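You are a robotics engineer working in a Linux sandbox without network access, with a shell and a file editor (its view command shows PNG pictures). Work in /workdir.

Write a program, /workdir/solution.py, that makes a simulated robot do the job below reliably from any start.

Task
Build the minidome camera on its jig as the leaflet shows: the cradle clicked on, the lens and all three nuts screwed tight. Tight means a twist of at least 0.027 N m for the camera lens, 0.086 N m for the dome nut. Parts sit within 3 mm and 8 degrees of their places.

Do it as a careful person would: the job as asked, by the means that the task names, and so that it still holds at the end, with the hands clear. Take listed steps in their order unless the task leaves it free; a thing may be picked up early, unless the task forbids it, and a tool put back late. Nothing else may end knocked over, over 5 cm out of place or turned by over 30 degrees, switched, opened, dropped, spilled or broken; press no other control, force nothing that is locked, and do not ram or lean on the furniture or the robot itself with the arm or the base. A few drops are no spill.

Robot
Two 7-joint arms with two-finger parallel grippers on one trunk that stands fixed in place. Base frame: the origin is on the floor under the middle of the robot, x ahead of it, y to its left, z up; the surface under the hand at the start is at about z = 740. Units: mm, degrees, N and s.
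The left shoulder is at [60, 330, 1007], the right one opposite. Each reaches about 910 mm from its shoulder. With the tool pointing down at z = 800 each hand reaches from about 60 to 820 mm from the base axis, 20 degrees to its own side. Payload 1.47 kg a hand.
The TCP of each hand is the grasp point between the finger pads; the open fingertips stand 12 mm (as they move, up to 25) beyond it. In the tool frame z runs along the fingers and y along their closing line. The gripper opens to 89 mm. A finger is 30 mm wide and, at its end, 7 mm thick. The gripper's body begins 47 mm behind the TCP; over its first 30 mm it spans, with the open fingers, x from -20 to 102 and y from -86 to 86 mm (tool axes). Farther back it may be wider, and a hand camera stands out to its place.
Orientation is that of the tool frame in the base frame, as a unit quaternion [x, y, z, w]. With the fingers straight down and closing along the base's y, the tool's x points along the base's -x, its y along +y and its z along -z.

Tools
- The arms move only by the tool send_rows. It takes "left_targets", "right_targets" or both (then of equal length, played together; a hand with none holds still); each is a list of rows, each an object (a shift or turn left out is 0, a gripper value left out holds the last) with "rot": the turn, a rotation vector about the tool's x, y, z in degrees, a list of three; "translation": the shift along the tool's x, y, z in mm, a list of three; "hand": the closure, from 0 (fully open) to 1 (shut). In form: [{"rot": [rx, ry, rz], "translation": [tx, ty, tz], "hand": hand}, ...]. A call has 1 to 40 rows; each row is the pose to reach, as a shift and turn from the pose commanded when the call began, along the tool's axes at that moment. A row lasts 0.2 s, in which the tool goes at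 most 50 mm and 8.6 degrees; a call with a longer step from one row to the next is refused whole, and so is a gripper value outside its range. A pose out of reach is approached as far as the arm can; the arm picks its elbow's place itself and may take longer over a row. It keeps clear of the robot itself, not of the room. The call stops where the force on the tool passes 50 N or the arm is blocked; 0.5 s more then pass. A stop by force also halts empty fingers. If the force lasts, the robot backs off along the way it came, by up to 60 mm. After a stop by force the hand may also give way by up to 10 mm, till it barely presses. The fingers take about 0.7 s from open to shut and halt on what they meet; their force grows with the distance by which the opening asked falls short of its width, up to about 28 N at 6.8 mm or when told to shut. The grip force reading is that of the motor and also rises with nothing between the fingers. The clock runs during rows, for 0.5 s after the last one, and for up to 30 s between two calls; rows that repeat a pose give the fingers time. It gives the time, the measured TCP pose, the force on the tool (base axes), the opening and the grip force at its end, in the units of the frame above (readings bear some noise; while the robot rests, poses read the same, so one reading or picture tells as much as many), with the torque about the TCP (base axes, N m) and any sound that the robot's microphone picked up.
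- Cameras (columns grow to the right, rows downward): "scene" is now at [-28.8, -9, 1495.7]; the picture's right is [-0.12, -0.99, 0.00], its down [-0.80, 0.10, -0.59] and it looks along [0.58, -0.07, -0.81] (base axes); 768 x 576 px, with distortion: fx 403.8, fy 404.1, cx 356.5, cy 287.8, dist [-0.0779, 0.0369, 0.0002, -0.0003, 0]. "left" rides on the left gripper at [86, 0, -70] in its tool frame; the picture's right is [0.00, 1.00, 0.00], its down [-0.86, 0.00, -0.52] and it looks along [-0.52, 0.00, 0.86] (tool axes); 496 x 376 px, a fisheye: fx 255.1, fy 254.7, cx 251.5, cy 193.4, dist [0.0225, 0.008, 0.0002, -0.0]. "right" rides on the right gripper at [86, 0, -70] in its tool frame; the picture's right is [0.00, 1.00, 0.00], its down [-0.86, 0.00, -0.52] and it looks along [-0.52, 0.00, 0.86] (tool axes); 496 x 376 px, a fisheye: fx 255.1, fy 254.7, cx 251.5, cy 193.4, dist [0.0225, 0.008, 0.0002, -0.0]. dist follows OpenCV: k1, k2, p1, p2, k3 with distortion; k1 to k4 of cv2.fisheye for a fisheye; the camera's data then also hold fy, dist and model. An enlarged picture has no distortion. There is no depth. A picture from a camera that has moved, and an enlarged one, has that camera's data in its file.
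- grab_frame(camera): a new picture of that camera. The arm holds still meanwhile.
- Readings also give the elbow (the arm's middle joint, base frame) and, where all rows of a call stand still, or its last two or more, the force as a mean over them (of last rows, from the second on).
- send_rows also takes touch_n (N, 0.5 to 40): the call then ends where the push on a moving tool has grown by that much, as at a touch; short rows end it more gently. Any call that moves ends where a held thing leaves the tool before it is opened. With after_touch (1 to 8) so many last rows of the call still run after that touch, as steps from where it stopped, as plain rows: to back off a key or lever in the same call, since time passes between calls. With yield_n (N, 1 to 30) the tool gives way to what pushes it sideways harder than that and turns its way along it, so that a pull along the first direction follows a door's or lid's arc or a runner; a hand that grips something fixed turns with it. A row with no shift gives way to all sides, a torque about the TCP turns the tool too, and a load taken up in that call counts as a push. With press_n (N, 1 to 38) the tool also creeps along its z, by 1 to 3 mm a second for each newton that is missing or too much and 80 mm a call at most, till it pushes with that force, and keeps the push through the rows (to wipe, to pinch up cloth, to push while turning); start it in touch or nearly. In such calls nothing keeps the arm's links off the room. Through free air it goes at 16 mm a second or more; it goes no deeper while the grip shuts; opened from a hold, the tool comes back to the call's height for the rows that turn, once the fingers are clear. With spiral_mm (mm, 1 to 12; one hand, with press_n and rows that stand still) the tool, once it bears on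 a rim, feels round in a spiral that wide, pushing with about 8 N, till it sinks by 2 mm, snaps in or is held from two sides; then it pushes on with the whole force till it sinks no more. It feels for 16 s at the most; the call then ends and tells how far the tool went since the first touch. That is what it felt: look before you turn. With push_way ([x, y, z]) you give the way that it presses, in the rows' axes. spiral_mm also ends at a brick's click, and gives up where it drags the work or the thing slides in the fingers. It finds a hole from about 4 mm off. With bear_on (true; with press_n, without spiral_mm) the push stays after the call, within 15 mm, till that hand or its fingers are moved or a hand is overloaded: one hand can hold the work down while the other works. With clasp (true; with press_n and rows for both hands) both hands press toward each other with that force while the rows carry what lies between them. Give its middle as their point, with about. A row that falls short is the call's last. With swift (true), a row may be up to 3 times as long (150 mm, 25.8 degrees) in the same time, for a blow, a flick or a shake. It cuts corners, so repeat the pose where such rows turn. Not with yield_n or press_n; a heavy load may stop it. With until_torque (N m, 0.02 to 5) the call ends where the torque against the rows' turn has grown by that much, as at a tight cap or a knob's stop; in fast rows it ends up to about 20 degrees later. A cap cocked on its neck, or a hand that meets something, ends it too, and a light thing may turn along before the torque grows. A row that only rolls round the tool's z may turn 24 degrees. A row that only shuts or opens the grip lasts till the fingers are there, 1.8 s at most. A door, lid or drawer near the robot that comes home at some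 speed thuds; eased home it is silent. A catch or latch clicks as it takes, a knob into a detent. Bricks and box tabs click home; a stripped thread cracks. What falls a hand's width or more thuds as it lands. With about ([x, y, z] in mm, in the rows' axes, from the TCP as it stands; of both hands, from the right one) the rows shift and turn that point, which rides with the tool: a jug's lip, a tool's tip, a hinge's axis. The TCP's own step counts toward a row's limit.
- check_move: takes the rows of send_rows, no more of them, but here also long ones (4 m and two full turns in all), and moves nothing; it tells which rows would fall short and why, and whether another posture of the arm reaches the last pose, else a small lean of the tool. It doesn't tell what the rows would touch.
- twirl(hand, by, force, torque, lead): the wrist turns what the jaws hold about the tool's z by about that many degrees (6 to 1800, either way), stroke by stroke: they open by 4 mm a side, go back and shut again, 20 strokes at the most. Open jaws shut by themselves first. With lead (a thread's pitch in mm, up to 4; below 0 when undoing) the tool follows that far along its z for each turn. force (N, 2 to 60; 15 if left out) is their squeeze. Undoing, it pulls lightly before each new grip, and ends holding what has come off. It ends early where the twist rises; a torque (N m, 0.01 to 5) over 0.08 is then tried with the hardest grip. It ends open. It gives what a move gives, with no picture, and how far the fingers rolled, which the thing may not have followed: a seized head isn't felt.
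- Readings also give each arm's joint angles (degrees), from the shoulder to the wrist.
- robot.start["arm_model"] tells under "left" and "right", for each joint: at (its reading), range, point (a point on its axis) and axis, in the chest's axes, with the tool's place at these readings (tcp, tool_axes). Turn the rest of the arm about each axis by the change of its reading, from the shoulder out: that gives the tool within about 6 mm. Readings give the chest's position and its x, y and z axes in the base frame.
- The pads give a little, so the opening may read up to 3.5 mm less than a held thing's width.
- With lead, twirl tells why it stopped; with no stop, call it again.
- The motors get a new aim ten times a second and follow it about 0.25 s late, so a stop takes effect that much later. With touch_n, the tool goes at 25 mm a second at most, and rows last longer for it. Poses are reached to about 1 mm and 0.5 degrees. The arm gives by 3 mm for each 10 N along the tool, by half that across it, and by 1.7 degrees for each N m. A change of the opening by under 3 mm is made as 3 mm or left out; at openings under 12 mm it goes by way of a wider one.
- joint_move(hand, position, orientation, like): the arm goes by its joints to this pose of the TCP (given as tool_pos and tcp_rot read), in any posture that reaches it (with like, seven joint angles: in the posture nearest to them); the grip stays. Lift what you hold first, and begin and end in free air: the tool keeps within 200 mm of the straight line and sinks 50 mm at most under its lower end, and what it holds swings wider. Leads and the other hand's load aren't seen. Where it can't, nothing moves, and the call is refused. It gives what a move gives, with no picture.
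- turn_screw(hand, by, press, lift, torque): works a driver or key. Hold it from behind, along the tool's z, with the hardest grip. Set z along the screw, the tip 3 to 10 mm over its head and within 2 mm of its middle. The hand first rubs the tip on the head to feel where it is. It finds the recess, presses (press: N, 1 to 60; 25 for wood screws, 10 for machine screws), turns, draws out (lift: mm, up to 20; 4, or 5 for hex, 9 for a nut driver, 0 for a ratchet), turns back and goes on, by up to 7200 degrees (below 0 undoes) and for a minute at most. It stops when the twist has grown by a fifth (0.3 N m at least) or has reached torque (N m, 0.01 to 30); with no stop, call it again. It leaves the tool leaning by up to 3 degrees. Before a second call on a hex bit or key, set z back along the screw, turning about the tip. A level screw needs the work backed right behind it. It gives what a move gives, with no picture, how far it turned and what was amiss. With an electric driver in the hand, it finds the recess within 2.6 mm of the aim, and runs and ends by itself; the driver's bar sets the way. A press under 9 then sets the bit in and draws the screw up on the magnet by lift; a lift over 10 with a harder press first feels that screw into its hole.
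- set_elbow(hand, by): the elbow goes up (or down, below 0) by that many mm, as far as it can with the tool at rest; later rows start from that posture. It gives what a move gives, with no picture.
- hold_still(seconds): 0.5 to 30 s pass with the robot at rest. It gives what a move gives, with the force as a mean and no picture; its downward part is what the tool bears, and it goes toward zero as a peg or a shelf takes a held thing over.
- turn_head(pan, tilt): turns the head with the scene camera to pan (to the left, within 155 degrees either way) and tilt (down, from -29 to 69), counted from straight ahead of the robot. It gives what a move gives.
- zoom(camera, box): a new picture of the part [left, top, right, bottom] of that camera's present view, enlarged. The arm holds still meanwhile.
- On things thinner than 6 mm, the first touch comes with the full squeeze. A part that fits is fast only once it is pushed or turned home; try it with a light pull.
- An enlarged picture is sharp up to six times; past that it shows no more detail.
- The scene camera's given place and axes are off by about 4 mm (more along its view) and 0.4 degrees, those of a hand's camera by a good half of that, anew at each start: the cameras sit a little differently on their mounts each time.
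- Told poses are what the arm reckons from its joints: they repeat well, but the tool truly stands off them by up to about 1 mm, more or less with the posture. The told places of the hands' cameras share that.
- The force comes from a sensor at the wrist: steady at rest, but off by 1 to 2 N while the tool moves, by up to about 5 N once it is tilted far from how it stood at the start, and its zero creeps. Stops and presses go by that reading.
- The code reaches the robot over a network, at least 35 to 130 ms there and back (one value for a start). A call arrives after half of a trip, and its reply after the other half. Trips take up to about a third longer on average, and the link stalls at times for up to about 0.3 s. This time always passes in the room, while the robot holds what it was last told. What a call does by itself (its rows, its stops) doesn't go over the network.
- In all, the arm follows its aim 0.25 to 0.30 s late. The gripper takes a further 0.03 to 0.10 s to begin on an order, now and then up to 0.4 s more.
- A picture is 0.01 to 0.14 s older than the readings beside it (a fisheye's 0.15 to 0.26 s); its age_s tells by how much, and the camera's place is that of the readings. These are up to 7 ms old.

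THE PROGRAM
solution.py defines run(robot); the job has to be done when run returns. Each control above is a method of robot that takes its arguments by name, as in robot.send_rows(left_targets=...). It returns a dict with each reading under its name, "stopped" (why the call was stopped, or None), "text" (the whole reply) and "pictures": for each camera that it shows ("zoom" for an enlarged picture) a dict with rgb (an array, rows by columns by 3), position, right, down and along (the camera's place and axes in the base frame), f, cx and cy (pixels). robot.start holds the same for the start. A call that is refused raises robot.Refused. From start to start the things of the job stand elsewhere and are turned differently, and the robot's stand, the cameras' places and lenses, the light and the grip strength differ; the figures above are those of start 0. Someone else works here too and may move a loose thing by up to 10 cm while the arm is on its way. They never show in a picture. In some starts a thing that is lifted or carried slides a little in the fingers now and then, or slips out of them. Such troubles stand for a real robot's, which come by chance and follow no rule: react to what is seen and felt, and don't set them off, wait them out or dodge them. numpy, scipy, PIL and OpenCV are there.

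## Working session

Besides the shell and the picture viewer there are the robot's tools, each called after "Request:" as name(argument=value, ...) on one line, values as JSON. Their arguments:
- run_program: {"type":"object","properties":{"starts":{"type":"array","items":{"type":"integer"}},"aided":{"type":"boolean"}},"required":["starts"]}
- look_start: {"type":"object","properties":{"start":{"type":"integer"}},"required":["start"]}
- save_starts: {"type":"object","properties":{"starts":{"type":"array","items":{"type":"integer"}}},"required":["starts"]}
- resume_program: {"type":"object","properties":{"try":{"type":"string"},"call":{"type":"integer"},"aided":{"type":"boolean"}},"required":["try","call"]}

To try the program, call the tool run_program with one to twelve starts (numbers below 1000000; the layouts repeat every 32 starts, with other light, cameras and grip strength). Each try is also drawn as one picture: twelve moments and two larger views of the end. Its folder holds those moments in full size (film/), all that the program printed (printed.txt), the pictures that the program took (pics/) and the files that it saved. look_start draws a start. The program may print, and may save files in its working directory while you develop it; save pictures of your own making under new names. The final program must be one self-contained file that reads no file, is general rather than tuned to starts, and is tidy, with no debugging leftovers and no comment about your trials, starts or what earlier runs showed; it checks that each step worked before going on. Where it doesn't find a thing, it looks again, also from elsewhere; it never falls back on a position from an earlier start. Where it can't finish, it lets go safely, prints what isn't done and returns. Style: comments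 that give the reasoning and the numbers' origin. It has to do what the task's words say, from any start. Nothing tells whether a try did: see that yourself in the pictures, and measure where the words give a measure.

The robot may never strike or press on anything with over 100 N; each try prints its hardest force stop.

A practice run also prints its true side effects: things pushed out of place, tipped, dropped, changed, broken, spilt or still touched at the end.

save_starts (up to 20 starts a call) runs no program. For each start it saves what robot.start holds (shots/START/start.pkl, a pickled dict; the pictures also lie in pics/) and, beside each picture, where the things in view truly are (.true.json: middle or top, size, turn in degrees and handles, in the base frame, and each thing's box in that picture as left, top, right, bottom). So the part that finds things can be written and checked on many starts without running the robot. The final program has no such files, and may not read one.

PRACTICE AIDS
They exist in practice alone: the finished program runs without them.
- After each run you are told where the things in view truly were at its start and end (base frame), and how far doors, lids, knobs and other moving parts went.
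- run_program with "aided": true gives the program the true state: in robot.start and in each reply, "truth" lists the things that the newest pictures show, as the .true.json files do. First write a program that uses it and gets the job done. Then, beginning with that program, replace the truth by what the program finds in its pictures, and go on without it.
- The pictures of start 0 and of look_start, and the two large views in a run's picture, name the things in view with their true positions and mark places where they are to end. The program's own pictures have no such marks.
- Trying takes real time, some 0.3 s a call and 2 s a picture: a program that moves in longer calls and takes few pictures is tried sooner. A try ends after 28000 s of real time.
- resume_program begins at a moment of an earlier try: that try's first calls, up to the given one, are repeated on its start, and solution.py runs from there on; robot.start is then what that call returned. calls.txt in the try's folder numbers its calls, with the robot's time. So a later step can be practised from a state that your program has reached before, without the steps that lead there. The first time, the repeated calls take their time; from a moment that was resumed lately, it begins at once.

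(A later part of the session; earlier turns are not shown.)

```bash
cd /workdir; cat src/40_view.py src/45_survey.py
```

```text
# ---------------------------------------------------------------- pictures and model fitting

def camera_pose(picture):
    pose = np.eye(4)
    pose[:3] = np.column_stack([picture[key] for key in ('right', 'down', 'along', 'position')])
    pose[:3, :3] = Rotation.from_matrix(pose[:3, :3]).as_matrix()
    return pose


class View:
    """One picture with the camera that took it."""

    def __init__(self, picture):
        self.rgb = picture['rgb']
        self.pose = camera_pose(picture)
        self.focus = np.array([picture['f'], picture.get('fy', picture['f'])])
        self.centre = np.array([picture['cx'], picture['cy']])
        self.model, self.dist = picture.get('model'), picture.get('dist')
        self.size = np.array(self.rgb.shape[1::-1])
        self.smooth = cv2.GaussianBlur(self.rgb.astype(np.float32), (0, 0), 0.9)
        # Most of any picture is plain surface, so its median slope is the slope that grain alone gives.
        self.grain = float(np.median(np.linalg.norm(self.smooth[2:] - self.smooth[:-2], axis=2))) / 2
        self.silhouettes = False       # set where only the outline of black, convex shapes is to be used

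    @property
    def eye(self):
        return self.pose[:3, 3]

    def project(self, points, pose=None):
        local = carry(inverse(self.pose if pose is None else pose), np.atleast_2d(points))
        flat = local[:, :2] / np.maximum(local[:, 2:], 1e-3)
        if self.model == 'fisheye':
            off = np.hypot(*local[:, :2].T)[:, None] + 1e-9
            angle = np.arctan2(off, local[:, 2:])
            flat = local[:, :2] / off * angle * np.polyval([*self.dist[::-1], 1], angle ** 2)
        elif self.model:
            flat *= np.polyval([self.dist[4], self.dist[1], self.dist[0], 1], (flat ** 2).sum(axis=1))[:, None]
        return flat * self.focus + self.centre

    def shows(self, pixels, margin=0):
        return np.all((pixels >= margin) & (pixels <= self.size - 1 - margin), axis=1)

    def window(self, point, radius, pose=None):
        """The box of pixels round a ball, moved to lie within the picture."""
        pose = self.pose if pose is None else pose
        half = np.clip(radius / norm(point - pose[:3, 3]) * self.focus[0], self.size[1] / 12, self.size[1] / 2 - 1)
        middle = np.clip(self.project(point, pose)[0], half, self.size - 1 - half)
        return [int(round(edge)) for edge in (*middle - half, *middle + half)]

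    def scale(self, point):
        """Pixels per mm at a point."""
        return self.focus[0] / carry(inverse(self.pose), point)[2]

    def sample(self, pixels):
        """Colours at a rows x columns x 2 array of pixel positions."""
        pixels = pixels.astype(np.float32)
        return cv2.remap(self.smooth, pixels[..., 0], pixels[..., 1], cv2.INTER_LINEAR,
                         borderMode=cv2.BORDER_REPLICATE)


class Trace:
    """The visible edges of a shape in one view, each with the image edge that lies next to it."""

    def __init__(self, view, solids, pose, blockers=(), pixels_apart=5.0):
        self.view = view
        back = inverse(pose)
        spacing = pixels_apart / view.scale(pose[:3, 3])
        self.points, self.directions = visible_edges(solids, carry(back, view.eye), spacing, moved(blockers, back))
        shown = view.shows(view.project(carry(pose, self.points)), 4)
        self.points, self.directions = self.points[shown], self.directions[shown]
        self.lay(pose)
        if view.silhouettes:
            mask = np.zeros(view.size[::-1], np.uint8)
            for solid in moved(solids, pose) + list(blockers):
                cv2.fillConvexPoly(mask, cv2.convexHull(np.round(view.project(outline([solid]))).astype(np.int32)), 1)
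            sides = [np.round(self.pixels + side * self.across).astype(int) for side in (-2, 2)]
            outer = ~np.all([mask[side[:, 1], side[:, 0]] for side in sides], axis=0)
            self.points, self.directions = self.points[outer], self.directions[outer]
            self.lay(pose)

    def lay(self, pose):
        self.pixels = self.view.project(carry(pose, self.points))
        along = self.view.project(carry(pose, self.points + 0.1 * self.directions)) - self.pixels
        self.along = along / (np.linalg.norm(along, axis=1, keepdims=True) + 1e-9)
        self.across = self.along[:, ::-1] * [1, -1]

    def match(self, pose, reach):
        """Looks across each edge for a step in colour, preferring clear steps that lie near."""
        self.lay(pose)
        if not len(self.points):
            self.offset, self.weight, self.found = np.zeros(0), np.zeros(0), self.pixels
            return
        half = int(np.ceil(reach)) + 2
        offsets = np.arange(-half, half + 1)
        grid = self.pixels[:, None] + offsets[:, None] * self.across[:, None]
        strip = sum(self.view.sample(grid + side * self.along[:, None]) for side in (-1.5, 0.0, 1.5)) / 3
        slope = np.linalg.norm(strip[:, 2:] - strip[:, :-2], axis=2) / 2
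        left, middle, right = slope[:, :-2], slope[:, 1:-1], slope[:, 2:]
        peak = (middle > left) & (middle >= right) & (middle > 2.5 * self.view.grain)
        where = offsets[2:-2] + 0.5 * (right - left) / np.maximum(2 * middle - left - right, 1e-6) * peak
        clear = middle / (middle + 6 * self.view.grain) * peak
        best = np.arange(len(where)), np.argmax(clear * np.exp(-(where / reach) ** 2), axis=1)
        self.offset, self.weight = where[best], clear[best]
        self.found = self.pixels + self.offset[:, None] * self.across

    def misses(self, pose, camera=None):
        """Distances in pixels from the matched image edges to the shape's edges at another pose."""
        return ((self.view.project(carry(pose, self.points), camera) - self.found) * self.across).sum(axis=1)

    def support(self):
        """The share of the edges that lie on an image edge."""
        return float(np.mean((self.weight > 0) & (np.abs(self.offset) < 1.2))) if len(self.points) else 0.0


def adjust(traces, misses, spread, reach):
    """One robust Gauss-Newton step for misses(step), held to zero by the prior spread of each unknown."""
    spread = np.array(spread, float)
    free = np.nonzero(spread)[0]
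    miss = misses(np.zeros(len(spread)))
    slopes = np.column_stack([(misses(0.01 * np.eye(len(spread))[k]) - miss) / 0.01 for k in free])
    clear = np.concatenate([trace.weight for trace in traces])
    step = np.zeros(len(free))
    for _ in range(4):
        weight = clear / (1 + ((miss + slopes @ step) / (0.35 * reach)) ** 2) ** 2
        information = slopes.T @ (slopes * weight[:, None]) + np.diag(spread[free] ** -2.0)
        step = -np.linalg.solve(information, slopes.T @ (weight * miss))
    whole = np.zeros(len(spread))
    whole[free] = step
    return whole


def fit(view, solids, pose, spread, blockers=(), reaches=(5, 3, 2, 1.5)):
    """Draws a shape onto the image's edges. Returns its pose and the share of edges that agree."""
    for reach in reaches:
        trace = Trace(view, solids, pose, blockers)
        if len(trace.points) < 12:
            return pose, 0.0
        for _ in range(3):
            trace.match(pose, reach)
            pose = nudged(pose, adjust([trace], lambda step: trace.misses(nudged(pose, step)), spread, reach))
    trace.match(pose, reaches[-1])
    return pose, trace.support()


def search(view, solids, poses, distance, blockers=(), keep=1):
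    """Slides each pose level by up to distance, scoring the slopes across its edges. Returns the best few."""
    place = poses[0][:3, 3]
    shrink = min(1.0, 2.5 / view.scale(place))      # 2.5 px a mm is fine enough to start a fit from
    per_mm = (view.project(place + np.eye(3)[:2]) - view.project(place)).T * shrink
    half = int(distance * np.linalg.norm(per_mm, 2)) + 1
    traces = [Trace(view, solids, pose, blockers, pixels_apart=4 / shrink) for pose in poses]
    spots = [np.round((trace.pixels + 0.5) * shrink - 0.5).astype(int) for trace in traces]
    if not len(np.vstack(spots)):
        return []
    small = cv2.resize(view.smooth, None, fx=shrink, fy=shrink, interpolation=cv2.INTER_AREA)
    low, high = np.vstack(spots).min(axis=0), np.vstack(spots).max(axis=0) + 2 * half + 1
    small = cv2.copyMakeBorder(small, *[half] * 4, cv2.BORDER_REPLICATE)[low[1]:high[1], low[0]:high[0]]
    slope_x, slope_y = cv2.Sobel(small, -1, 1, 0) / 8, cv2.Sobel(small, -1, 0, 1) / 8
    layers = []
    for cosine, sine in polar(1, np.arange(12) * 15.0).T.astype(np.float32):
        across = np.linalg.norm(cosine * slope_x + sine * slope_y, axis=2)
        along = np.linalg.norm(cosine * slope_y - sine * slope_x, axis=2)
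        lined_up = np.maximum(across - 1.5 * along, 0)
        layers.append(cv2.GaussianBlur(lined_up / (lined_up + 10 * view.grain), (0, 0), 1.0))
    moves = np.stack(np.meshgrid(*[np.arange(-half, half + 1)] * 2), axis=-1) @ np.linalg.inv(per_mm).T
    allowed = np.linalg.norm(moves, axis=2) <= distance
    found = []
    for pose, trace, pixels in zip(poses, traces, spots):
        bins = np.round(np.degrees(np.arctan2(trace.across[:, 1], trace.across[:, 0])) / 15).astype(int) % 12
        score = np.zeros(allowed.shape, np.float32)
        for (column, row), k in zip(pixels - low, bins):
            score += layers[k][row:row + 2 * half + 1, column:column + 2 * half + 1]
        peaks = (score == cv2.dilate(score, np.ones((5, 5)))) & allowed
        for k in np.argsort(-score[peaks])[:keep]:
            found.append((-score[peaks][k] / max(len(bins), 12), len(found), shift(*moves[peaks][k]) @ pose))
    return [pose for _, _, pose in sorted(found)[:keep]]


def locate(view, solids, poses, distance, spread, blockers=(), keep=3):
    """Search, then fit. Returns the best pose and the share of its edges that agree with the picture."""
    fits = [fit(view, solids, pose, spread, blockers) for pose in search(view, solids, poses, distance, blockers, keep)]
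    return max(fits, key=lambda found: found[1], default=(poses[0], 0.0))


def slid(view, pose, point, rise):
    """The pose slid along the line of sight to a point, until it is higher by rise."""
    along = point - view.eye
    return shift(*(along * rise / along[2])) @ pose


def sight(view, solids, pose, distance, blockers, turns=None):
    """Locates a shape that should stand level at the height of pose; turns are the yaws to try, unless it's round.

    A camera is surest of direction and least sure of distance. So the distance is left free in the fit, and the
    shape is then slid along the line of sight back to its known height. Returns that pose, the pose as it was
    fitted, and the share of its edges that agree.
    """
    found, support = locate(view, solids, [pose @ turn(z=yaw) for yaw in turns or (0,)], distance,
                            [3, 3, 2, 0, 0, 3 if turns else 0], blockers)
    if not support:
        return pose, pose, 0.0
    seen = carry(found, Trace(view, solids, found, blockers).points).mean(axis=0)
    return slid(view, found, seen, pose[2, 3] - found[2, 3]), found, support


# ---------------------------------------------------------------- the bench from above

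TABLE = 740.0
MAP_CORNER, MAP_SIZE = np.array([270.0, -660.0]), (740, 1200)      # all that the arms can reach, 1 mm a cell
# Colours as logarithms of (brightness, red over green, blue over green), each relative to the wood around,
# which takes out the light and the camera's cast.
COLOURS = {'wood': [(0.1, 0, 0), (-0.3, 0, 0), (-0.6, 0, 0), (0.25, -0.1, 0.02)],
           'pale': [(0.2, -0.15, 0.2), (-0.2, -0.14, 0.22)], 'slate': [(-0.7, -0.19, 0.35)],
           'black': [(-1.5, -0.1, 0.2), (-1.1, -0.08, 0.17)], 'blue': [(-0.7, -0.7, 0.95)],
           'green': [(-0.5, -0.9, -0.2)], 'red': [(-1.2, 0.65, 0.25), (-0.6, 0.5, 0.2)],
           'brass': [(-0.7, 0.2, -1.0)], 'brown': [(-0.5, 0.19, -0.06), (-1.1, 0.22, -0.05)]}
# What each part shows from above: the colours that join into its patch, and that patch's usual area in mm2.
PATCHES = {BASE: (('pale',), 6500), COVER: (('pale',), 4600), SEAL: (('blue',), 1400), BOARD: (('green',), 1100),
           INFRARED: (('red',), 1100), NUT: (('brass',), 340), CRADLE: (('slate', 'black'), 1200),
           BLOCK: (('pale', 'slate', 'black', 'blue'), 600), HOOD: (('slate', 'black'), 580),
           LENS: (('slate', 'black', 'blue'), 330)}
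LEVEL = [3, 3, 0, 0, 0, 3]       # spread for fitting a thing that stands level at a known height


def disc(radius):
    return cv2.getStructuringElement(cv2.MORPH_ELLIPSE, (2 * radius + 1,) * 2)


class Survey:
    """Pictures laid side by side on the bench top (rows along x, columns along y) and sorted by colour."""

    def __init__(self, views):
        self.views = views
        cells = np.indices(MAP_SIZE).reshape(2, -1).T + MAP_CORNER
        points = np.c_[cells, np.full(len(cells), TABLE + 6)]
        self.rgb, inset = np.zeros((*MAP_SIZE, 3), np.float32), np.zeros(MAP_SIZE)
        for view in views:
            pixels = view.project(points).reshape(*MAP_SIZE, 2)
            within = np.minimum(pixels, view.size - 1 - pixels).min(axis=2)
            self.rgb[within > inset] = view.sample(pixels)[within > inset]
            inset = np.maximum(inset, within)
        self.rgb[inset == 0] = np.median(self.rgb[inset > 0], axis=0)
        logs = np.log(self.rgb + 4)
        colour = np.dstack([logs[..., 1], logs[..., 0] - logs[..., 1], logs[..., 2] - logs[..., 1]])
        # Wood is what most of the bench shows: first take it from the whole, then from 6 cm around each cell.
        self.classes = self._sorted(colour - np.median(colour[inset > 0], axis=0))
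        wood = self.mask('wood').astype(np.float32)[..., None] + 1e-3
        near = ndimage.gaussian_filter(np.dstack([colour * wood, wood])[::10, ::10], (6, 6, 0))
        self.classes = self._sorted(colour - cv2.resize(near[..., :3] / near[..., 3:], MAP_SIZE[::-1]))

    @staticmethod
    def _sorted(colour):
        weight = np.float32([0.3, 1, 0.8])       # brightness varies most, with the slope of a face and with shade
        return np.argmin([np.min([(((colour - np.float32(one)) * weight) ** 2).sum(axis=2) for one in some], axis=0)
                          for some in COLOURS.values()], axis=0)

    def mask(self, *names):
        return np.isin(self.classes, [list(COLOURS).index(name) for name in names]).astype(np.uint8)

    def patches(self, names, area):
        """Middles of the patches of these colours with about that area; fringes under 3 mm wide are dropped."""
        mask = cv2.morphologyEx(self.mask(*names), cv2.MORPH_OPEN, disc(1))
        _, _, stats, middles = cv2.connectedComponentsWithStats(cv2.morphologyEx(mask, cv2.MORPH_CLOSE, disc(2)))
        return [middle[::-1] + MAP_CORNER for middle, size in zip(middles[1:], stats[1:, cv2.CC_STAT_AREA])
                if 0.45 < size / area < 1.9]

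    def view_of(self, point):
        return max(self.views, key=lambda view: np.minimum(view.project(point), view.size - view.project(point)).min())

    def jig(self):
        """The jig's pose and how well it fits; its pegs tell which way it faces."""
        found = [(None, 0.0)]
        for middle in self.patches(('brown',), 24000):
            place = np.r_[middle, TABLE + JIG_HEIGHT]
            poses = [upright(place, yaw) for yaw in range(0, 360, 5)]
            found.append(locate(self.view_of(place), JIG, poses, 30, LEVEL, keep=4))
        return max(found, key=lambda one: one[1])

    def wall(self, jig):
        """The y at which the bench meets the side wall: the sharpest step from dark to light right of the jig."""
        profile = np.log(np.median(self.rgb[:500, :int(jig[1, 3] - MAP_CORNER[1]) - 150, 1], axis=0) + 4)
        step = profile[6:] - profile[:-6]
        return MAP_CORNER[1] + (np.argmax(step) + 3 if step.max() > 0.1 else 0)

    def cover(self, solids, pose):
        """The cells that a shape hides, with 6 mm to spare."""
        eye, points = self.view_of(pose[:3, 3]).eye, carry(pose, outline(solids))
        cells = (eye + (points - eye) * (TABLE + 6 - eye[2]) / (points[:, 2:] - eye[2]))[:, :2] - MAP_CORNER
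        mask = np.zeros(MAP_SIZE, np.uint8)
        cv2.fillConvexPoly(mask, cv2.convexHull(cells[:, ::-1].astype(np.int32)), 1)
        return cv2.dilate(mask, disc(6)) > 0

    def clutter(self, known):
        """Cells with something on them that is not wood and not known; lone specks are dropped."""
        return cv2.morphologyEx((1 - self.mask('wood')) * ~known, cv2.MORPH_OPEN, disc(1)) > 0

    def sightings(self, kind, taken, jig):
        """Poses that a kind of part could have outside the taken cells, each with how well it fits, the best first."""
        found = []
        for middle in self.patches(*PATCHES[kind]):
            if taken[cell(middle)]:
                continue
            view = self.view_of(np.r_[middle, TABLE])
            on_jig = inside_any(JIG[:1], carry(inverse(jig), [[*middle, TABLE + 6]]))[0]
            foot = TABLE + (JIG_HEIGHT if on_jig else RACK_HEIGHT if kind is SEAL else 0)
            # A patch's middle is the middle of the part's body, seen at a slant.
            place = slid(view, shift(*middle), [*middle, TABLE + 6], foot + min(kind.height / 2, 10) - TABLE - 6)
            poses = [upright([*place[:2, 3], foot], yaw) for yaw in np.arange(0, kind.period or 1, 7.5)]
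            found.append(locate(view, kind.solids, poses, 4 + kind.radius / 3, LEVEL))
        return sorted(found, key=lambda one: -one[1])


def cell(place):
    """The map's row and column under a place."""
    return tuple(np.clip(place[:2] - MAP_CORNER, 0, np.array(MAP_SIZE) - 1).astype(int))


def wider_than(mask, width, gaps):
    """The parts of a mask that are at least this wide, once its gaps of up to twice that size are closed."""
    closed = ndimage.distance_transform_edt(ndimage.distance_transform_edt(~mask) <= gaps) > gaps
    core = ndimage.distance_transform_edt(ndimage.binary_fill_holes(closed)) > width / 2
    return ndimage.distance_transform_edt(~core) <= width / 2 + 2 if core.any() else core
```

```bash
cd /workdir; cat src/50_arm.py src/60_drive.py
```

```text
# ---------------------------------------------------------------- the arm as a model

# Balls that cover the links: (joint that carries it, x, y, z, radius), from the shoulder with all joints at zero.
# The forearm's housing stands out 120 mm to the right of the elbow; that is what would meet the side wall.
LINK_BALLS = np.array([(3, 20, 0, 250, 58), (3, 52, 5, 293, 58), (4, 52, -65, 293, 58), (4, 20, -72, 345, 52),
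                       (4, -15, -68, 390, 50), (4, -25, -20, 420, 50), (5, -25, 0, 480, 48), (5, -25, -25, 540, 44),
                       (5, -25, -45, 590, 42), (5, -25, -40, 635, 44), (6, -25, 10, 635, 50), (6, -95, 0, 630, 50),
                       (6, -101, 0, 680, 48)], float)
# The same for the gripper, in the tool frame: body, hand camera and its stalk, and the box on the far side.
HAND_BALLS = np.array([(0, 0, -150, 48), (0, 15, -110, 38), (0, -15, -110, 38), (0, 26, -72, 28), (0, 0, -72, 28),
                       (0, -26, -72, 28), (88, 0, -76, 22), (58, 0, -98, 14), (-40, 0, -84, 22), (-40, 0, -104, 22)])
JOINT_MARGIN = 6.0      # degrees kept from a joint's end; beyond it the robot would swing the elbow on its own
TURN_WEIGHT = 200.0     # mm that one radian of the tool counts for when a pose is solved


def tip_depth(opening):
    """How far the fingertips stand beyond the TCP: they ride on 52 mm links, farthest out at 20 mm opening."""
    return 25.3 - 52.0 + np.sqrt(52.0 ** 2 - (opening / 2 - 10.0) ** 2)


def finger_balls(opening):
    """Balls over the pads, their carriers and the knuckles, in the tool frame."""
    half, tip = opening / 2, tip_depth(opening)
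    one = [(x, half + 3.5, tip - 4.5, 4.5) for x in (-11, -4, 4, 11)]
    one += [(x, half + 4.5, tip - back, 7.5) for x in (-8, 8) for back in (15, 29)]
    one += [(0, half + 14, tip - 46, 15), (0, half + 28, tip - 68, 15)]
    return np.vstack([one, np.array(one) * [1, -1, 1, 1]])


class Chain:
    """Forward and inverse kinematics from the robot's own arm model."""

    def __init__(self, model, chest):
        self.at = np.array(model['at'], float)
        self.low, self.high = np.array(model['range'], float).T
        self.points = carry(chest, model['point'])
        axes = np.array(model['axis']) @ chest[:3, :3].T
        self.axes = axes / np.linalg.norm(axes, axis=1, keepdims=True)
        self.cross = np.cross(np.eye(3)[None], self.axes[:, None])
        self.cross_twice = self.cross @ self.cross
        self.tool = np.eye(4)
        self.tool[:3, :3] = Rotation.from_matrix(np.array(model['tool_axes']).T).as_matrix()
        self.tool[:3, 3] = model['tcp']
        self.tool = chest @ self.tool
        self.shoulder = self.points[0]
        self.carrier = LINK_BALLS[:, 0].astype(int) - 1
        stretched = self.frames(np.zeros(7))
        self.balls = np.array([np.r_[carry(inverse(stretched[k]), self.shoulder + ball[1:4]), 1]
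                               for k, ball in zip(self.carrier, LINK_BALLS)])
        # The two arms count their rolls in opposite senses.
        self.senses = np.sign(np.einsum('kij,kj->ki', stretched[:, :3, :3], self.axes).sum(axis=1))

    def frames(self, joints):
        angle = np.radians(joints - self.at)[:, None, None]
        frames = np.tile(np.eye(4), (7, 1, 1))
        frames[:, :3, :3] += np.sin(angle) * self.cross + (1 - np.cos(angle)) * self.cross_twice
        frames[:, :3, 3] = self.points - np.einsum('kij,kj->ki', frames[:, :3, :3], self.points)
        for k in range(1, 7):
            frames[k] = frames[k - 1] @ frames[k]
        return frames

    def pose(self, joints):
        return self.frames(joints)[-1] @ self.tool

    def _linearise(self, joints, target):
        frames = self.frames(joints)
        tool = frames[-1] @ self.tool
        axes = np.einsum('kij,kj->ki', frames[:, :3, :3], self.axes)
        arms = tool[:3, 3] - np.einsum('kij,kj->ki', frames[:, :3, :3], self.points) - frames[:, :3, 3]
        swept = axes[:, [1, 2, 0]] * arms[:, [2, 0, 1]] - axes[:, [2, 0, 1]] * arms[:, [1, 2, 0]]
        twist = cv2.Rodrigues(target[:3, :3] @ tool[:3, :3].T)[0][:, 0]
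        return np.vstack([swept.T, TURN_WEIGHT * axes.T]), np.r_[target[:3, 3] - tool[:3, 3], TURN_WEIGHT * twist]

    def solve(self, joints, target, rounds=12):
        """The nearest posture at the target, by the least joint motion as the robot does it; None if out of reach."""
        joints = np.array(joints, float)
        for _ in range(rounds):
            slopes, miss = self._linearise(joints, target)
            if norm(miss) < 0.5:
                return joints
            step = np.degrees(slopes.T @ np.linalg.solve(slopes @ slopes.T + 25 * np.eye(6), miss))
            joints += step * min(1.0, 25 / np.abs(step).max())
        return None

    def sound(self, joints):
        """Off the joints' ends, and with the elbow bent enough to move every way (it is straight at 24 degrees)."""
        return (joints is not None and joints[3] > 38
                and np.all((joints > self.low + JOINT_MARGIN) & (joints < self.high - JOINT_MARGIN)))

    def may_reach(self, target):
        """A quick test: the wrist lies 247 mm behind the TCP and 76 mm aside, 644 mm from the shoulder at most."""
        out = carry(target, [0, 0, -247]) - self.shoulder
        along = out @ target[:3, 2]
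        return np.hypot(np.sqrt(max(out @ out - along ** 2, 0)) - 76, along) < 644

    def roll(self, target):
        """About where the last joint stands at the target, with the elbow up."""
        return wrapped(bearing(self.shoulder, target[:2, 3]) - yaw_of(target @ turn(y=180)) - 180)

    def postures(self, target):
        """Elbow-up postures at the target, with the elbow swung in steps to both sides."""
        seed = self.senses * [bearing(self.shoulder, target[:2, 3]), 15, 0, 110, 0, 55, 0]
        plain = self.pose(seed)
        seed[6] = self.senses[6] * rotvec(inverse(plain) @ target)[2]
        middle = self.solve(seed, target, 40)
        if middle is None:
            return []
        found = [middle]
        for side in (1, -1):
            joints, way = middle, side * self.senses * [1, 0, -1, 0, 0, 0, 0]
            for _ in range(8):
                free = np.linalg.svd(self._linearise(joints, target)[0])[2][-1]
                way = free * np.sign(free @ way)
                joints = self.solve(joints + 20 * way, target)
                if joints is None:
                    break
                found.append(joints)
        found = [np.r_[joints[:6], wrapped(joints[6])] for joints in found]
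        return [joints for joints in found if self.sound(joints) and abs(joints[2]) < 100]

    def link_balls(self, joints):
        return np.c_[np.einsum('kij,kj->ki', self.frames(joints)[self.carrier], self.balls)[:, :3], LINK_BALLS[:, 4]]


# ---------------------------------------------------------------- driving an arm

FULLY_OPEN = 88.8
# The hand camera as it is meant to sit: at (86, 0, -70), pitched by 31.2 degrees toward the fingers.
CAMERA_MOUNT = shift(86, 0, -70) @ turn(y=-31.17) @ turn(z=90)
DOWN = turn(y=180)
TOUCHED = 'as was asked'       # words of the stop that tells of a touch; any other stop is trouble


class Trouble(Exception):
    """Something went wrong that a new look and a new try may mend."""


def closure(opening):
    return {'hand': float(np.clip(1 - opening / FULLY_OPEN, 0, 1))}


def between(start, end, mm=45.0, degrees=8.0):
    """Poses along the straight way; by default a little under the 50 mm and 8.6 degrees that a row may take."""
    step = gap(start, end)
    count = int(max(norm(step[:3]) / mm, norm(step[3:]) / degrees)) + 1
    return [nudged(start, step * k / count) for k in range(1, count + 1)]


class Arm:
    """One arm with its gripper and camera, and its latest readings."""

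    def __init__(self, robot, side):
        self.robot, self.side = robot, side
        chest = shift(*robot.start['chest position'])
        chest[:3, :3] = np.array(robot.start['chest axes']).T
        self.chain = Chain(robot.start['arm_model'][side], chest)
        self.lens = View(robot.start['pictures'][side])
        self.mount = CAMERA_MOUNT
        self.level = 0.0       # how much higher the tool truly is than the arm reckons
        self.parked = False
        self.load = None       # the thing in its fingers
        self.note(robot.start)
        self.aim = self.tool.copy()

    def note(self, reply):
        self.tool = raised(shift(*reply[self.side + '_tool_pos']), self.level)
        self.tool[:3, :3] = Rotation.from_quat(reply[self.side + '_tcp_rot']).as_matrix()
        self.joints = np.array(reply[self.side + '_joint angles'])
        self.force = np.array(reply[self.side + '_force'])
        self.torque = np.array(reply[self.side + '_ft_torque'])
        self.opening = reply[self.side + '_width']
        self.heard = reply.get('heard') or ''
        return reply['stopped']

    def follow(self, poses, opening=None, rest=0, **options):
        """Plays poses as rows, then rests for some rows more. Returns whether it ended at a touch."""
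        return self.play([(pose, opening) for pose in [*poses, *[poses[-1]] * rest]], **options)

    def play(self, steps, **options):
        """Plays pairs of pose and opening (None: as it is) as rows.

        Rows count from the pose last commanded, which is kept as aim. The arm lands within some tenths of a
        millimetre of it, differently each time, so correcting by the readings would only add to the scatter.
        The robot takes rows to a tenth of a millimetre and degree; unrounded, aim would drift away from it.
        """
        while steps:
            rows = []
            for pose, opening in steps[:40]:
                step = inverse(self.aim) @ pose
                if norm(rotvec(step)) > 170:      # near a half turn a rotation vector flips over
                    break
                rows.append({'translation': step[:3, 3].round(1).tolist(), 'rot': rotvec(step).round(1).tolist(),
                             **({} if opening is None else closure(opening))})
            stopped = self.note(self.robot.send_rows(**{self.side + '_targets': rows}, **options))
            last, steps = self.aim @ shift(*rows[-1]['translation']) @ turn(*rows[-1]['rot']), steps[len(rows):]
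            touched = TOUCHED in (stopped or '')
            if touched:     # then the aim stays on its line, as far along as the tool got
                last = min(between(self.aim, last, mm=0.2), key=lambda pose: norm(gap(pose, self.tool)[:3]))
            elif stopped or 'press_n' in options:
                last = self.tool
            self.settle(last)
            if touched:
                return True
            if stopped:
                raise Trouble(stopped)
        return False

    def settle(self, aim):
        """Takes note of the new aim, unless the arm has stayed short of it by more than its load explains."""
        self.aim = aim if norm(gap(aim, self.tool)) < 4 + 1.5 * norm(self.force) else self.tool.copy()

    def go(self, pose, opening=None, rest=1, mm=45.0, **options):
        return self.follow(between(self.aim, pose, mm), opening, rest, **options)

    def grip(self, *openings):
        self.play([(self.aim, opening) for opening in openings])

    def holds(self):
        """Whether the load is still between the fingers, whose pads give by up to 3.5 mm."""
        return self.load is not None and -3.5 < self.opening - self.load.kind.width < 1.5

    def feel(self, pose, force=4.0, mm=1.5):
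        """Goes on slowly to the pose or until the way is barred; a mere graze or a quirk of the sensor isn't that."""
        for _ in range(5):
            before = self.tool
            if not self.go(pose, mm=mm, touch_n=force) or norm(gap(before, self.tool)[:3]) < 0.7:
                break

    def posture(self, pose):
        """The plainest posture at a pose."""
        for joints in self.chain.postures(pose):
            return joints
        raise Trouble(f'the {self.side} arm does not reach {pose[:3, 3].round()}')

    def jump(self, joints):
        pose = self.chain.pose(joints)
        stopped = self.note(self.robot.joint_move(
            hand=self.side, position=pose[:3, 3].tolist(), like=joints.tolist(),
            orientation=Rotation.from_matrix(pose[:3, :3]).as_quat().tolist()))
        self.settle(raised(pose, self.level))
        if stopped:
            raise Trouble(stopped)

    def look(self, point, radius):
        """An enlarged picture of a ball. The camera's told place is rounded, so it is reckoned from the tool."""
        window = self.lens.window(point, radius, self.tool @ self.mount)
        view = View(self.robot.zoom(camera=self.side, box=window)['pictures']['zoom'])
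        self.tool[:3, :3] = view.pose[:3, :3] @ self.mount[:3, :3].T
        view.pose = self.tool @ self.mount
        return view

    def calibrate(self):
        """Finds where the camera truly sits (some mm off its place) from how it sees the open fingers."""
        self.grip(FULLY_OPEN)
        view = self.look(carry(self.tool, [0, 0, -3]), 62)
        view.pose, view.silhouettes, view.grain = np.eye(4), True, 3 * view.grain
        tool = inverse(CAMERA_MOUNT)
        tool, support = locate(view, fingers(FULLY_OPEN), [shift(z=z) @ tool for z in np.arange(-12, 13, 1.5)], 11,
                               [2, 2, 2, 0, 0, 1], moved(knuckles(FULLY_OPEN), tool), keep=6)
        if support > 0.6:
            self.mount = inverse(tool)
        return support > 0.6

    def hand_solids(self):
        return moved(fingers(self.opening) + knuckles(self.opening), self.tool)
```

```bash
cd /workdir; cat src/70_plan.py src/75_bench.py
```

```text
# ---------------------------------------------------------------- keeping clear

LINK_MARGIN, HAND_MARGIN, FINGER_MARGIN = 15.0, 8.0, 2.0       # mm; the link balls are true to about 5 mm
VIA_SCATTER = np.array([1, 1, 1, 0.7, 0.2, 0.5, 0])      # it is the shoulder and the elbow that dodge


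def placed(balls, pose):
    return np.c_[carry(pose, balls[:, :3]), balls[:, 3]]


class Space:
    """What a moving arm has to keep clear of: the side wall, the bench top, fixtures and shapes.

    Fixtures come as (height, map of the distance to their footprint). lenience is taken off all margins.
    """

    def __init__(self, wall, solids, fixtures=(), lenience=0.0):
        self.wall, self.fixtures, self.lenience = wall, fixtures, lenience
        self.back = np.array([solid.back for solid in solids])
        self.rounding = np.array([0.0 if solid.square else solid.profile[:, 0].max() for solid in solids])
        self.low, self.high = np.array([solid.low for solid in solids]), np.array([solid.high for solid in solids])

    def room(self, balls, table=True):
        """The free distance round each ball."""
        local = np.einsum('nij,mj->mni', self.back[:, :3, :3], balls[:, :3]) + self.back[:, :3, 3]
        beside = np.maximum(np.abs(local[..., :2]) - self.high[:, :2] + self.rounding[:, None], 0)
        beside = np.maximum(np.hypot(beside[..., 0], beside[..., 1]) - self.rounding, 0)
        beyond = np.maximum(np.maximum(self.low[:, 2] - local[..., 2], local[..., 2] - self.high[:, 2]), 0)
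        free = [np.hypot(beside, beyond).min(axis=1), balls[:, 1] - self.wall]
        if table:
            free.append(balls[:, 2] - TABLE)
        cells = balls[:, :2] - MAP_CORNER
        mapped = np.clip(cells, 0, np.array(MAP_SIZE) - 1).astype(int)
        for height, distance in self.fixtures:
            beside = distance[mapped[:, 0], mapped[:, 1]] + np.maximum(-cells[:, 0], 0)
            free.append(np.hypot(beside, np.maximum(balls[:, 2] - TABLE - height, 0)))
        return np.min(free, axis=0) - balls[:, 3] + self.lenience

    def body_slack(self, chain, joints):
        """How much nearer the links and the gripper's body could come to anything."""
        links, hand = chain.link_balls(joints), placed(HAND_BALLS, chain.pose(joints))
        room = self.room(np.vstack([links, hand]))
        return min(room[:len(links)].min() - LINK_MARGIN, room[len(links):].min() - HAND_MARGIN)

    def finger_slack(self, tool, opening):
        return self.room(placed(finger_balls(opening), tool), table=False).min() - FINGER_MARGIN

    def slack(self, chain, joints, opening):
        """The same for the whole arm in free travel, where the fingers too keep well away."""
        fingertips = self.room(placed(finger_balls(opening), chain.pose(joints))).min() - LINK_MARGIN
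        return min(self.body_slack(chain, joints), fingertips)

    def postures(self, chain, tool, opening):
        """The best few postures at a pose in free air: roomy ones, with the elbow little swung."""
        free = [joints for joints in chain.postures(tool) if self.slack(chain, joints, opening) >= 0]
        return sorted(free, key=lambda joints: abs(joints[2]) / 3 - min(self.body_slack(chain, joints), 25))[:4]

    def allows(self, chain, joints, poses):
        """Whether rows can lead the arm from this posture through the poses."""
        for pose in [*between(chain.pose(joints), poses[0]), *poses[1:]]:
            joints = chain.solve(joints, pose)
            if not chain.sound(joints) or self.body_slack(chain, joints) < 0:
                return False
        return True

    def route(self, chain, start, end, opening):
        """Postures to pass on a joint move from start to end: none if the straight way is free, else one.

        An arm that is already too near something may stay that near, but not come nearer.
        """
        floor = min(0.0, self.slack(chain, start, opening), self.slack(chain, end, opening)) - 0.3

        def free(first, second):
            count = int(np.abs((second - first) / [3, 3, 3, 3, 6, 6, 10]).max()) + 3
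            return all(self.slack(chain, first + (second - first) * share, opening) > floor
                       for share in np.r_[0.02, np.arange(1, count) / count])

        if free(start, end):
            return [end]
        chance = np.random.default_rng(0)
        for scatter in np.linspace(8, 35, 300):
            via = start + (end - start) * chance.uniform(0.1, 0.9) + scatter * chance.normal(size=7) * VIA_SCATTER
            if chain.sound(via) and self.slack(chain, via, opening) > 8 and free(start, via) and free(via, end):
                return [via, end]
        return None


# ---------------------------------------------------------------- ways to take, carry and turn a part

SPARE = 7.0          # mm that each open finger stands off a part it is to take
AJAR = 6.0           # mm that the fingers open between two strokes at a thread
BACK_OFF = 100.0     # from this far back along the fingers the camera has its first look
HOVER = 14.0         # mm between a held part and what takes it, for the camera to see both
FIRST_TURN = 25.0    # degrees that a threaded part is started by, before the hand lets go of it

Plan = namedtuple('Plan', 'arm joints hold goal hover lenience')
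Stance = namedtuple('Stance', 'arm joints hold swing')


def gape(kind):
    return min(kind.width + 2 * SPARE, FULLY_OPEN)


def pinch(width, tip, way, tilt, across=0.0):
    """The tool's pose with the fingertips at the height tip. A tilt is about the closing line, so the pads stay flat.

    The pad's lower corner has a radius of 4.3 mm and lies 11.7 mm off the middle; the more the hand tilts,
    the more that corner does the holding.
    """
    corner = 11.7 * np.clip(tilt / 25, -1, 1)
    height = tip + 4.3 + (11.7 - abs(corner)) * abs(np.sin(np.radians(tilt)))
    return upright((0, 0, height), way) @ DOWN @ turn(y=tilt) @ shift(corner, across, 4.3 - tip_depth(width))


def grasps(kind, tilt):
    """The tool's poses, in the part's frame, in which the fingers can hold it."""
    return [shift(kind.aside) @ pinch(kind.width, kind.tip, way, tilt, across)
            for way in kind.ways for across in kind.across]


def makeshifts(kind, tilt):
    """More such poses, good enough to get a part out of a tight spot: higher up, or with an end of the pads."""
    if kind in (BASE, SEAL):
        return grasps(kind, tilt)
    return [shift(*polar(end, way)) @ pinch(kind.width, kind.tip + 1.7, way, tilt)
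            for end in ((0,) if tilt else (0, 8, -8)) for way in (SIDES if kind is BOARD else kind.ways)]


def carrying(space, thing, hold, end):
    """Poses of a held part on its way to end: straight up, across as low as is safe, and straight down.

    Carried low, a part that slips has little way to fall; at 25 mm it still clears any small part on the bench.
    """
    kind = thing.kind
    rim = [(*polar(kind.radius - 6, angle), 6, 6) for angle in range(0, 360, 30)]
    balls = np.vstack([(0, 0, 6, 6), rim, placed(np.vstack([finger_balls(kind.width), HAND_BALLS]), hold)])

    def at(pose, height):
        return raised(pose, height - pose[2, 3])

    def safe(pose):
        return next((height for height in TABLE + np.arange(25, 125, 8)
                     if space.room(placed(balls, at(pose, height))).min() > 12), TABLE + 125)

    stations = [thing.pose, *between(thing.pose, end, mm=36)]
    legs = [max(safe(pose) for pose in [first, *between(first, second, mm=12)])
            for first, second in zip(stations, stations[1:])]
    heights = np.maximum([thing.pose[2, 3] + 20, *legs], [*legs, end[2, 3]])
    way = between(thing.pose, at(thing.pose, heights[0]), mm=25)
    for station, height in zip(stations[1:], heights[1:]):
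        way += between(way[-1], at(station, height), mm=48, degrees=8.3)
    return way + between(way[-1], end, mm=25)


def errand(space, thing, hold, goal, hover):
    """The tool's poses from where it takes a part to where it lets go of it."""
    way = [thing.pose, *carrying(space, thing, hold, raised(goal, hover)), goal]
    if thing.kind.thread:
        way.append(goal @ turn(z=-FIRST_TURN))
    return [pose @ hold for pose in way]


def best_plan(arm, space, thing, holds, goals, hover, whim, suits=lambda tool: True):
    """Tries holds, the roomiest first, with the goals that need the least turning. Returns a Plan or None.

    Of equally roomy holds, it prefers those that bring the wrist's last joint near the angle whim.
    """
    chain, ranked = arm.chain, []
    for hold in holds:
        tool = thing.pose @ hold
        slack = space.finger_slack(tool, gape(thing.kind))
        if slack >= 0 and chain.may_reach(tool):
            ranked.append((abs(chain.roll(tool) - whim) / 60 - min(slack, 8), len(ranked), hold))
    for _, _, hold in sorted(ranked):
        near = [goal for goal in goals if suits(goal @ hold) and chain.may_reach(goal @ hold)]
        near.sort(key=lambda goal: abs(chain.roll(goal @ hold) - chain.roll(thing.pose @ hold))
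                  + abs(chain.roll(goal @ hold) - whim) + norm(goal[:3, 3] - thing.pose[:3, 3]))
        postures = space.postures(chain, thing.pose @ hold @ shift(z=-BACK_OFF), FULLY_OPEN) if near else []
        for goal in near[:3] if postures else []:
            way = errand(space, thing, hold, goal, hover)
            for joints in postures:
                if space.allows(chain, joints, way):
                    return Plan(arm, joints, hold, goal, hover, space.lenience)
    return None


def best_stance(arm, space, pose, holds, opening, swing, whim):
    """A posture above a built-in part, from which the hand can come down on it and turn by swing either way."""
    chain = arm.chain
    for hold in sorted(holds, key=lambda hold: abs(chain.roll(pose @ hold) - whim)):
        way = [pose @ turn(z=swing * share) @ hold for share in (0, 0.33, 0.67, 1, 0.5, 0, -0.33, -0.67, -1)]
        if chain.may_reach(way[0]) and all(space.finger_slack(tool, opening) >= 0 for tool in way):
            for height in (70, 45):
                for joints in space.postures(chain, raised(way[0], height), opening):
                    if space.allows(chain, joints, way):
                        return Stance(arm, joints, hold, swing)
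    return None


# ---------------------------------------------------------------- what is known of the bench

FREE = [3, 3, 3, 5, 5, 5]       # spread for fitting a thing that may lie askew
# Shares of a shape's edges that agree with a picture: about 0.8 where the part is, 0.5 for a black part between
# the black fingers, and under 0.3 where there is no such part.
PLAIN, SURE, PRESENT, FAINT = 0.72, 0.52, 0.36, 0.25


def lying(kind, place, yaws, leans, heights):
    """Poses of a part with its middle over a place and its lowest point at each height, leaning every way."""
    poses = []
    for yaw, lean in itertools.product(yaws, leans):
        for heading in range(0, 360, 15 if lean == 90 else 45 if lean % 180 else 360):
            pose = turn(z=heading) @ turn(y=lean) @ upright((0, 0, -kind.height / 2), yaw - heading * (lean < 90))
            lowest = carry(pose, kind.points)[:, 2].min()
            poses += [shift(*place[:2], height - lowest) @ pose for height in heights]
    return poses


class Thing:
    """One part, and what is believed of it."""

    def __init__(self, kind, pose, sure=True, level=True):
        self.kind, self.pose = kind, pose
        self.sure = sure        # it has been made out clearly
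        self.level = level      # its height and lean are known from what bears it, not from a picture
        self.bias = 0.0         # how much too high the hand's camera sees it
        self.held = None        # its pose in the tool frame, while it is in a hand
        self.haven = None       # where it can be put down if it does not go in
        self.free_turn = kind.thread.free if kind.thread else 0

    def solids(self):
        return moved(self.kind.solids, self.pose)

    def middle(self):
        return carry(self.pose, [0, 0, self.kind.height / 2])

    def tolerance(self):
        """Differences in height and lean that one picture plainly tells; the larger the part, the finer."""
        if self.kind.radius > 35:
            return (0.9, 1.0) if self.held is not None else (2.0, 1.5)
        return 2.5, 4.0

    def observe(self, view, distance, blockers, rests=()):
        """Puts the pose right from a picture, and returns whether the part is there, within distance.

        The believed height and lean are kept unless the picture plainly says otherwise. Where the shape fits poorly,
        a large part is tried leaning; a loose one is tried every way up, at all the heights where it may rest.
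        """
        kind, loose = self.kind, len(rests) > 0
        pose, found, support = sight(view, kind.solids, self.pose, distance, blockers,
                                     (-6, -3, 0, 3, 6) if kind.period else None)
        free, share = fit(view, kind.solids, found, FREE, blockers)
        slight = np.degrees(np.arcsin(np.minimum(np.array([3, 7, 14]) / (2 * kind.radius), 0.5)))     # an edge lifted
        any_yaw = np.arange(0, kind.period or 1, 10)
        batches = [(any_yaw, [0]), (None, slight), ([0], [90]), (any_yaw, [180])]
        for yaws, leans in batches if loose else batches[1:1 + kind.large]:
            if share < PLAIN:
                if yaws is None:
                    yaws = [yaw_of(pose), yaw_of(free)] if kind.period and loose else [yaw_of(pose)]
                poses = lying(kind, self.middle(), yaws, leans, rests if loose else [pose[2, 3]])
                other, agreeing = locate(view, kind.solids, poses, distance + 4, FREE, blockers, keep=6)
                if agreeing > share + 0.08:
                    free, share = other, agreeing
        height, lean = self.tolerance()
        differs = abs(free[2, 3] - self.bias - pose[2, 3]) > height or lean_of(inverse(pose) @ free) > lean
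        askew = share > support - 0.03 and (differs or not self.level)
        if (share if askew else support) < (SURE if loose else PRESENT):
            return False
        if askew:
            # A part that seems to hover over the bench or the jig, or to be sunk in, in truth lies on it.
            short = TABLE + np.array([0, JIG_HEIGHT]) - carry(free, kind.points)[:, 2].min()
            rise = min(short, key=abs) if loose and np.abs(short).min() < 4 else -self.bias
            self.pose, self.level = slid(view, free, carry(free, [0, 0, kind.height / 2]), rise), False
        else:
            self.pose = pose
            self.bias = np.clip(found[2, 3] - pose[2, 3], -2, 2) if loose else self.bias
        return True


class Bench:
    """The jig, the side wall, the fixtures, and the parts: loose ones and those built in."""

    def __init__(self, wall):
        self.jig, self.wall, self.fixtures = None, wall, []
        self.loose, self.built = [], []
        self.leads = []         # where parts were when something went wrong
        self.survey = self.known = self.tall = None

    def take_stock(self, views):
        """Finds the parts that are still to be built in, in pictures from the head.

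        Kinds whose patches look alike are told apart by their edges, the most telling shapes first. What fits
        clearly is dealt out first; a part that lies askew fits poorly and gets what is left.
        """
        self.survey = survey = Survey(views)
        self.wall, self.known = survey.wall(self.jig), survey.cover(JIG, self.jig)
        self.tall = wider_than(survey.clutter(self.known), 120, 8)
        self.loose, wanted = [], list(ORDER[len(self.built):])
        taken = self.taken(survey)
        sightings = {kind: survey.sightings(kind, taken, self.jig) for kind in PATCHES if kind in wanted}
        for needed in (SURE, FAINT):
            for kind, seen in sightings.items():
                for pose, support in seen:
                    if kind in wanted and support > needed and not taken[cell(pose[:2, 3])]:
                        suspect = any(lead.kind is kind and norm(gap(lead.pose, pose)[:2]) < 15 for lead in self.leads)
                        self.loose.append(Thing(kind, pose, sure=support > SURE and not suspect))
                        wanted.remove(kind)
                        taken |= survey.cover(kind.bulk, pose)
        self.map_fixtures()

    def taken(self, survey):
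        """The cells of a survey that are accounted for."""
        covers = [survey.cover(thing.kind.bulk, thing.pose) for thing in self.loose + self.built if thing.sure]
        return np.any([self.tall, *covers], axis=0)

    def map_fixtures(self):
        """All else that is not bare wood is a fixture.

        One picture gives no heights. Cables and stands are low, cartons and devices are a hand high,
        and anything as wide as the leaflet rises to its height a little behind its foot.
        """
        for thing in self.loose + self.built:
            self.known |= self.survey.cover(thing.kind.bulk, thing.pose)
        low = self.survey.clutter(self.known)
        bulky = wider_than(low, 50, 14) & ~self.known
        behind = ndimage.distance_transform_edt(self.tall) > 45
        self.fixtures = [(height, ndimage.distance_transform_edt(~mask))
                         for height, mask in ((13, low), (90, bulky), (270, behind)) if mask.any()]

    def hints(self, kind, survey):
        """The likeliest places for a missing part."""
        return [Thing(kind, pose, sure=False)
                for pose, support in survey.sightings(kind, self.taken(survey), self.jig)[:3] if support > FAINT]

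    def space(self, without=None, lenience=0.0):
        if self.survey is None:
            # Until the bench has been looked over, keep 14 cm above it and short of whatever stands at its back.
            return Space(self.wall, [box(2000, 3000, 0, TABLE + 140), box(400, 3000, 0, 1100, shift(1020))])
        things = [thing for thing in self.loose + self.built if thing is not without]
        solids = [solid for thing in things for solid in moved(thing.kind.bulk, thing.pose)]
        return Space(self.wall, solids + moved(JIG, self.jig), self.fixtures, lenience)

    def free_spots(self, arm, radius, without=None):
        """Places on the bare bench that the arm reaches with ease and that have room all round."""
        spots = np.array([(x, y, TABLE + 6, 0) for x in range(380, 680, 20) for y in range(-300, 320, 20)], float)
        spots = spots[np.linalg.norm(spots[:, :2] - arm.chain.shoulder[:2], axis=1) < 640]
        spots = spots[spots[:, 1] > self.wall + 200]
        room = self.space(without).room(spots, table=False) - radius
        return spots[room > min(45, room.max() - 5), :2]

    def blockers(self, place, without=None):
        """The shapes near a place that may hide what lies there."""
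        return [solid for thing in self.loose + self.built
                if thing is not without and norm(thing.pose[:2, 3] - place[:2]) < 120 for solid in thing.solids()]

    def rests(self, thing):
        """The heights at which a loose part may have come to lie: on the bench, on the jig, or on the work."""
        near = norm(gap(self.jig, thing.pose)[:2]) < 110
        top = max([TABLE + JIG_HEIGHT, *[part.pose[2, 3] + part.kind.height for part in self.built if near]])
        return np.arange(TABLE, top + 10, 7)

    def in_the_way(self):
        """Loose parts within the base's outline (63 mm from its middle), or high enough to meet the hand near it."""
        def crowds(thing):
            points = carry(inverse(self.jig @ NEST) @ thing.pose, thing.kind.points)
            return np.any(np.hypot(*points[:, :2].T) < np.where(points[:, 2] > 33, 90, 66))
        return [thing for thing in self.loose if crowds(thing)]

    def way_out(self, thing):
        """The direction and distance that take a small part 3 mm clear of the bare jig's pegs."""
        if not self.built and thing.kind.radius < 35:
            hull = cv2.convexHull(carry(thing.pose, thing.kind.points)[:, :2].astype(np.float32))
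            pegs, ways = carry(self.jig, [(*at, 0) for at in PEGS])[:, :2], polar(1, np.arange(0, 360, 15)).T
            for distance in range(40):
                depths = [max(cv2.pointPolygonTest(hull, tuple(at - distance * way), True) for at in pegs)
                          for way in ways]
                if min(depths) < -7:
                    return ways[np.argmin(depths)], distance
        return np.zeros(2), 0

    def under(self, kind):
        return next(thing for thing in self.built if thing.kind is SITS_ON[kind])

    def seat_of(self, kind):
        """The pose that a part of this kind has when it is home."""
        if kind is BASE:
            return self.jig @ NEST
        under = self.under(kind)
        yaw = yaw_of((under if under.kind.period else self.built[0]).pose)
        seat = upright([*under.pose[:2, 3], self.jig[2, 3] + kind.seat], yaw)
        if kind is NUT:
            return seat @ radial(STUD_CIRCLE, THIRDS[sum(thing.kind is NUT for thing in self.built)])
        return seat

    def is_home(self, thing):
        """Whether this is the part that is due, and in its place within the 3 mm and 8 degrees that the job allows."""
        kind = thing.kind
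        if kind is not ORDER[len(self.built)]:
            return False
        off = inverse(self.seat_of(kind)) @ thing.pose
        height, lean = thing.tolerance()
        return (norm(off[:2, 3]) < 3 and abs(off[2, 3] - kind.proud) < height and lean_of(off) < lean
                and (not kind.period or abs(wrapped(yaw_of(off), kind.period)) < 8))

    def build_in(self, thing):
        kind, seat = thing.kind, self.seat_of(thing.kind)
        turned = wrapped(yaw_of(thing.pose) - yaw_of(seat), kind.period) if kind.period else 0.0
        thing.pose = upright([*thing.pose[:2, 3], seat[2, 3] + kind.proud], yaw_of(seat) + turned)
        thing.level = True
        self.loose.remove(thing)
        self.built.append(thing)
```

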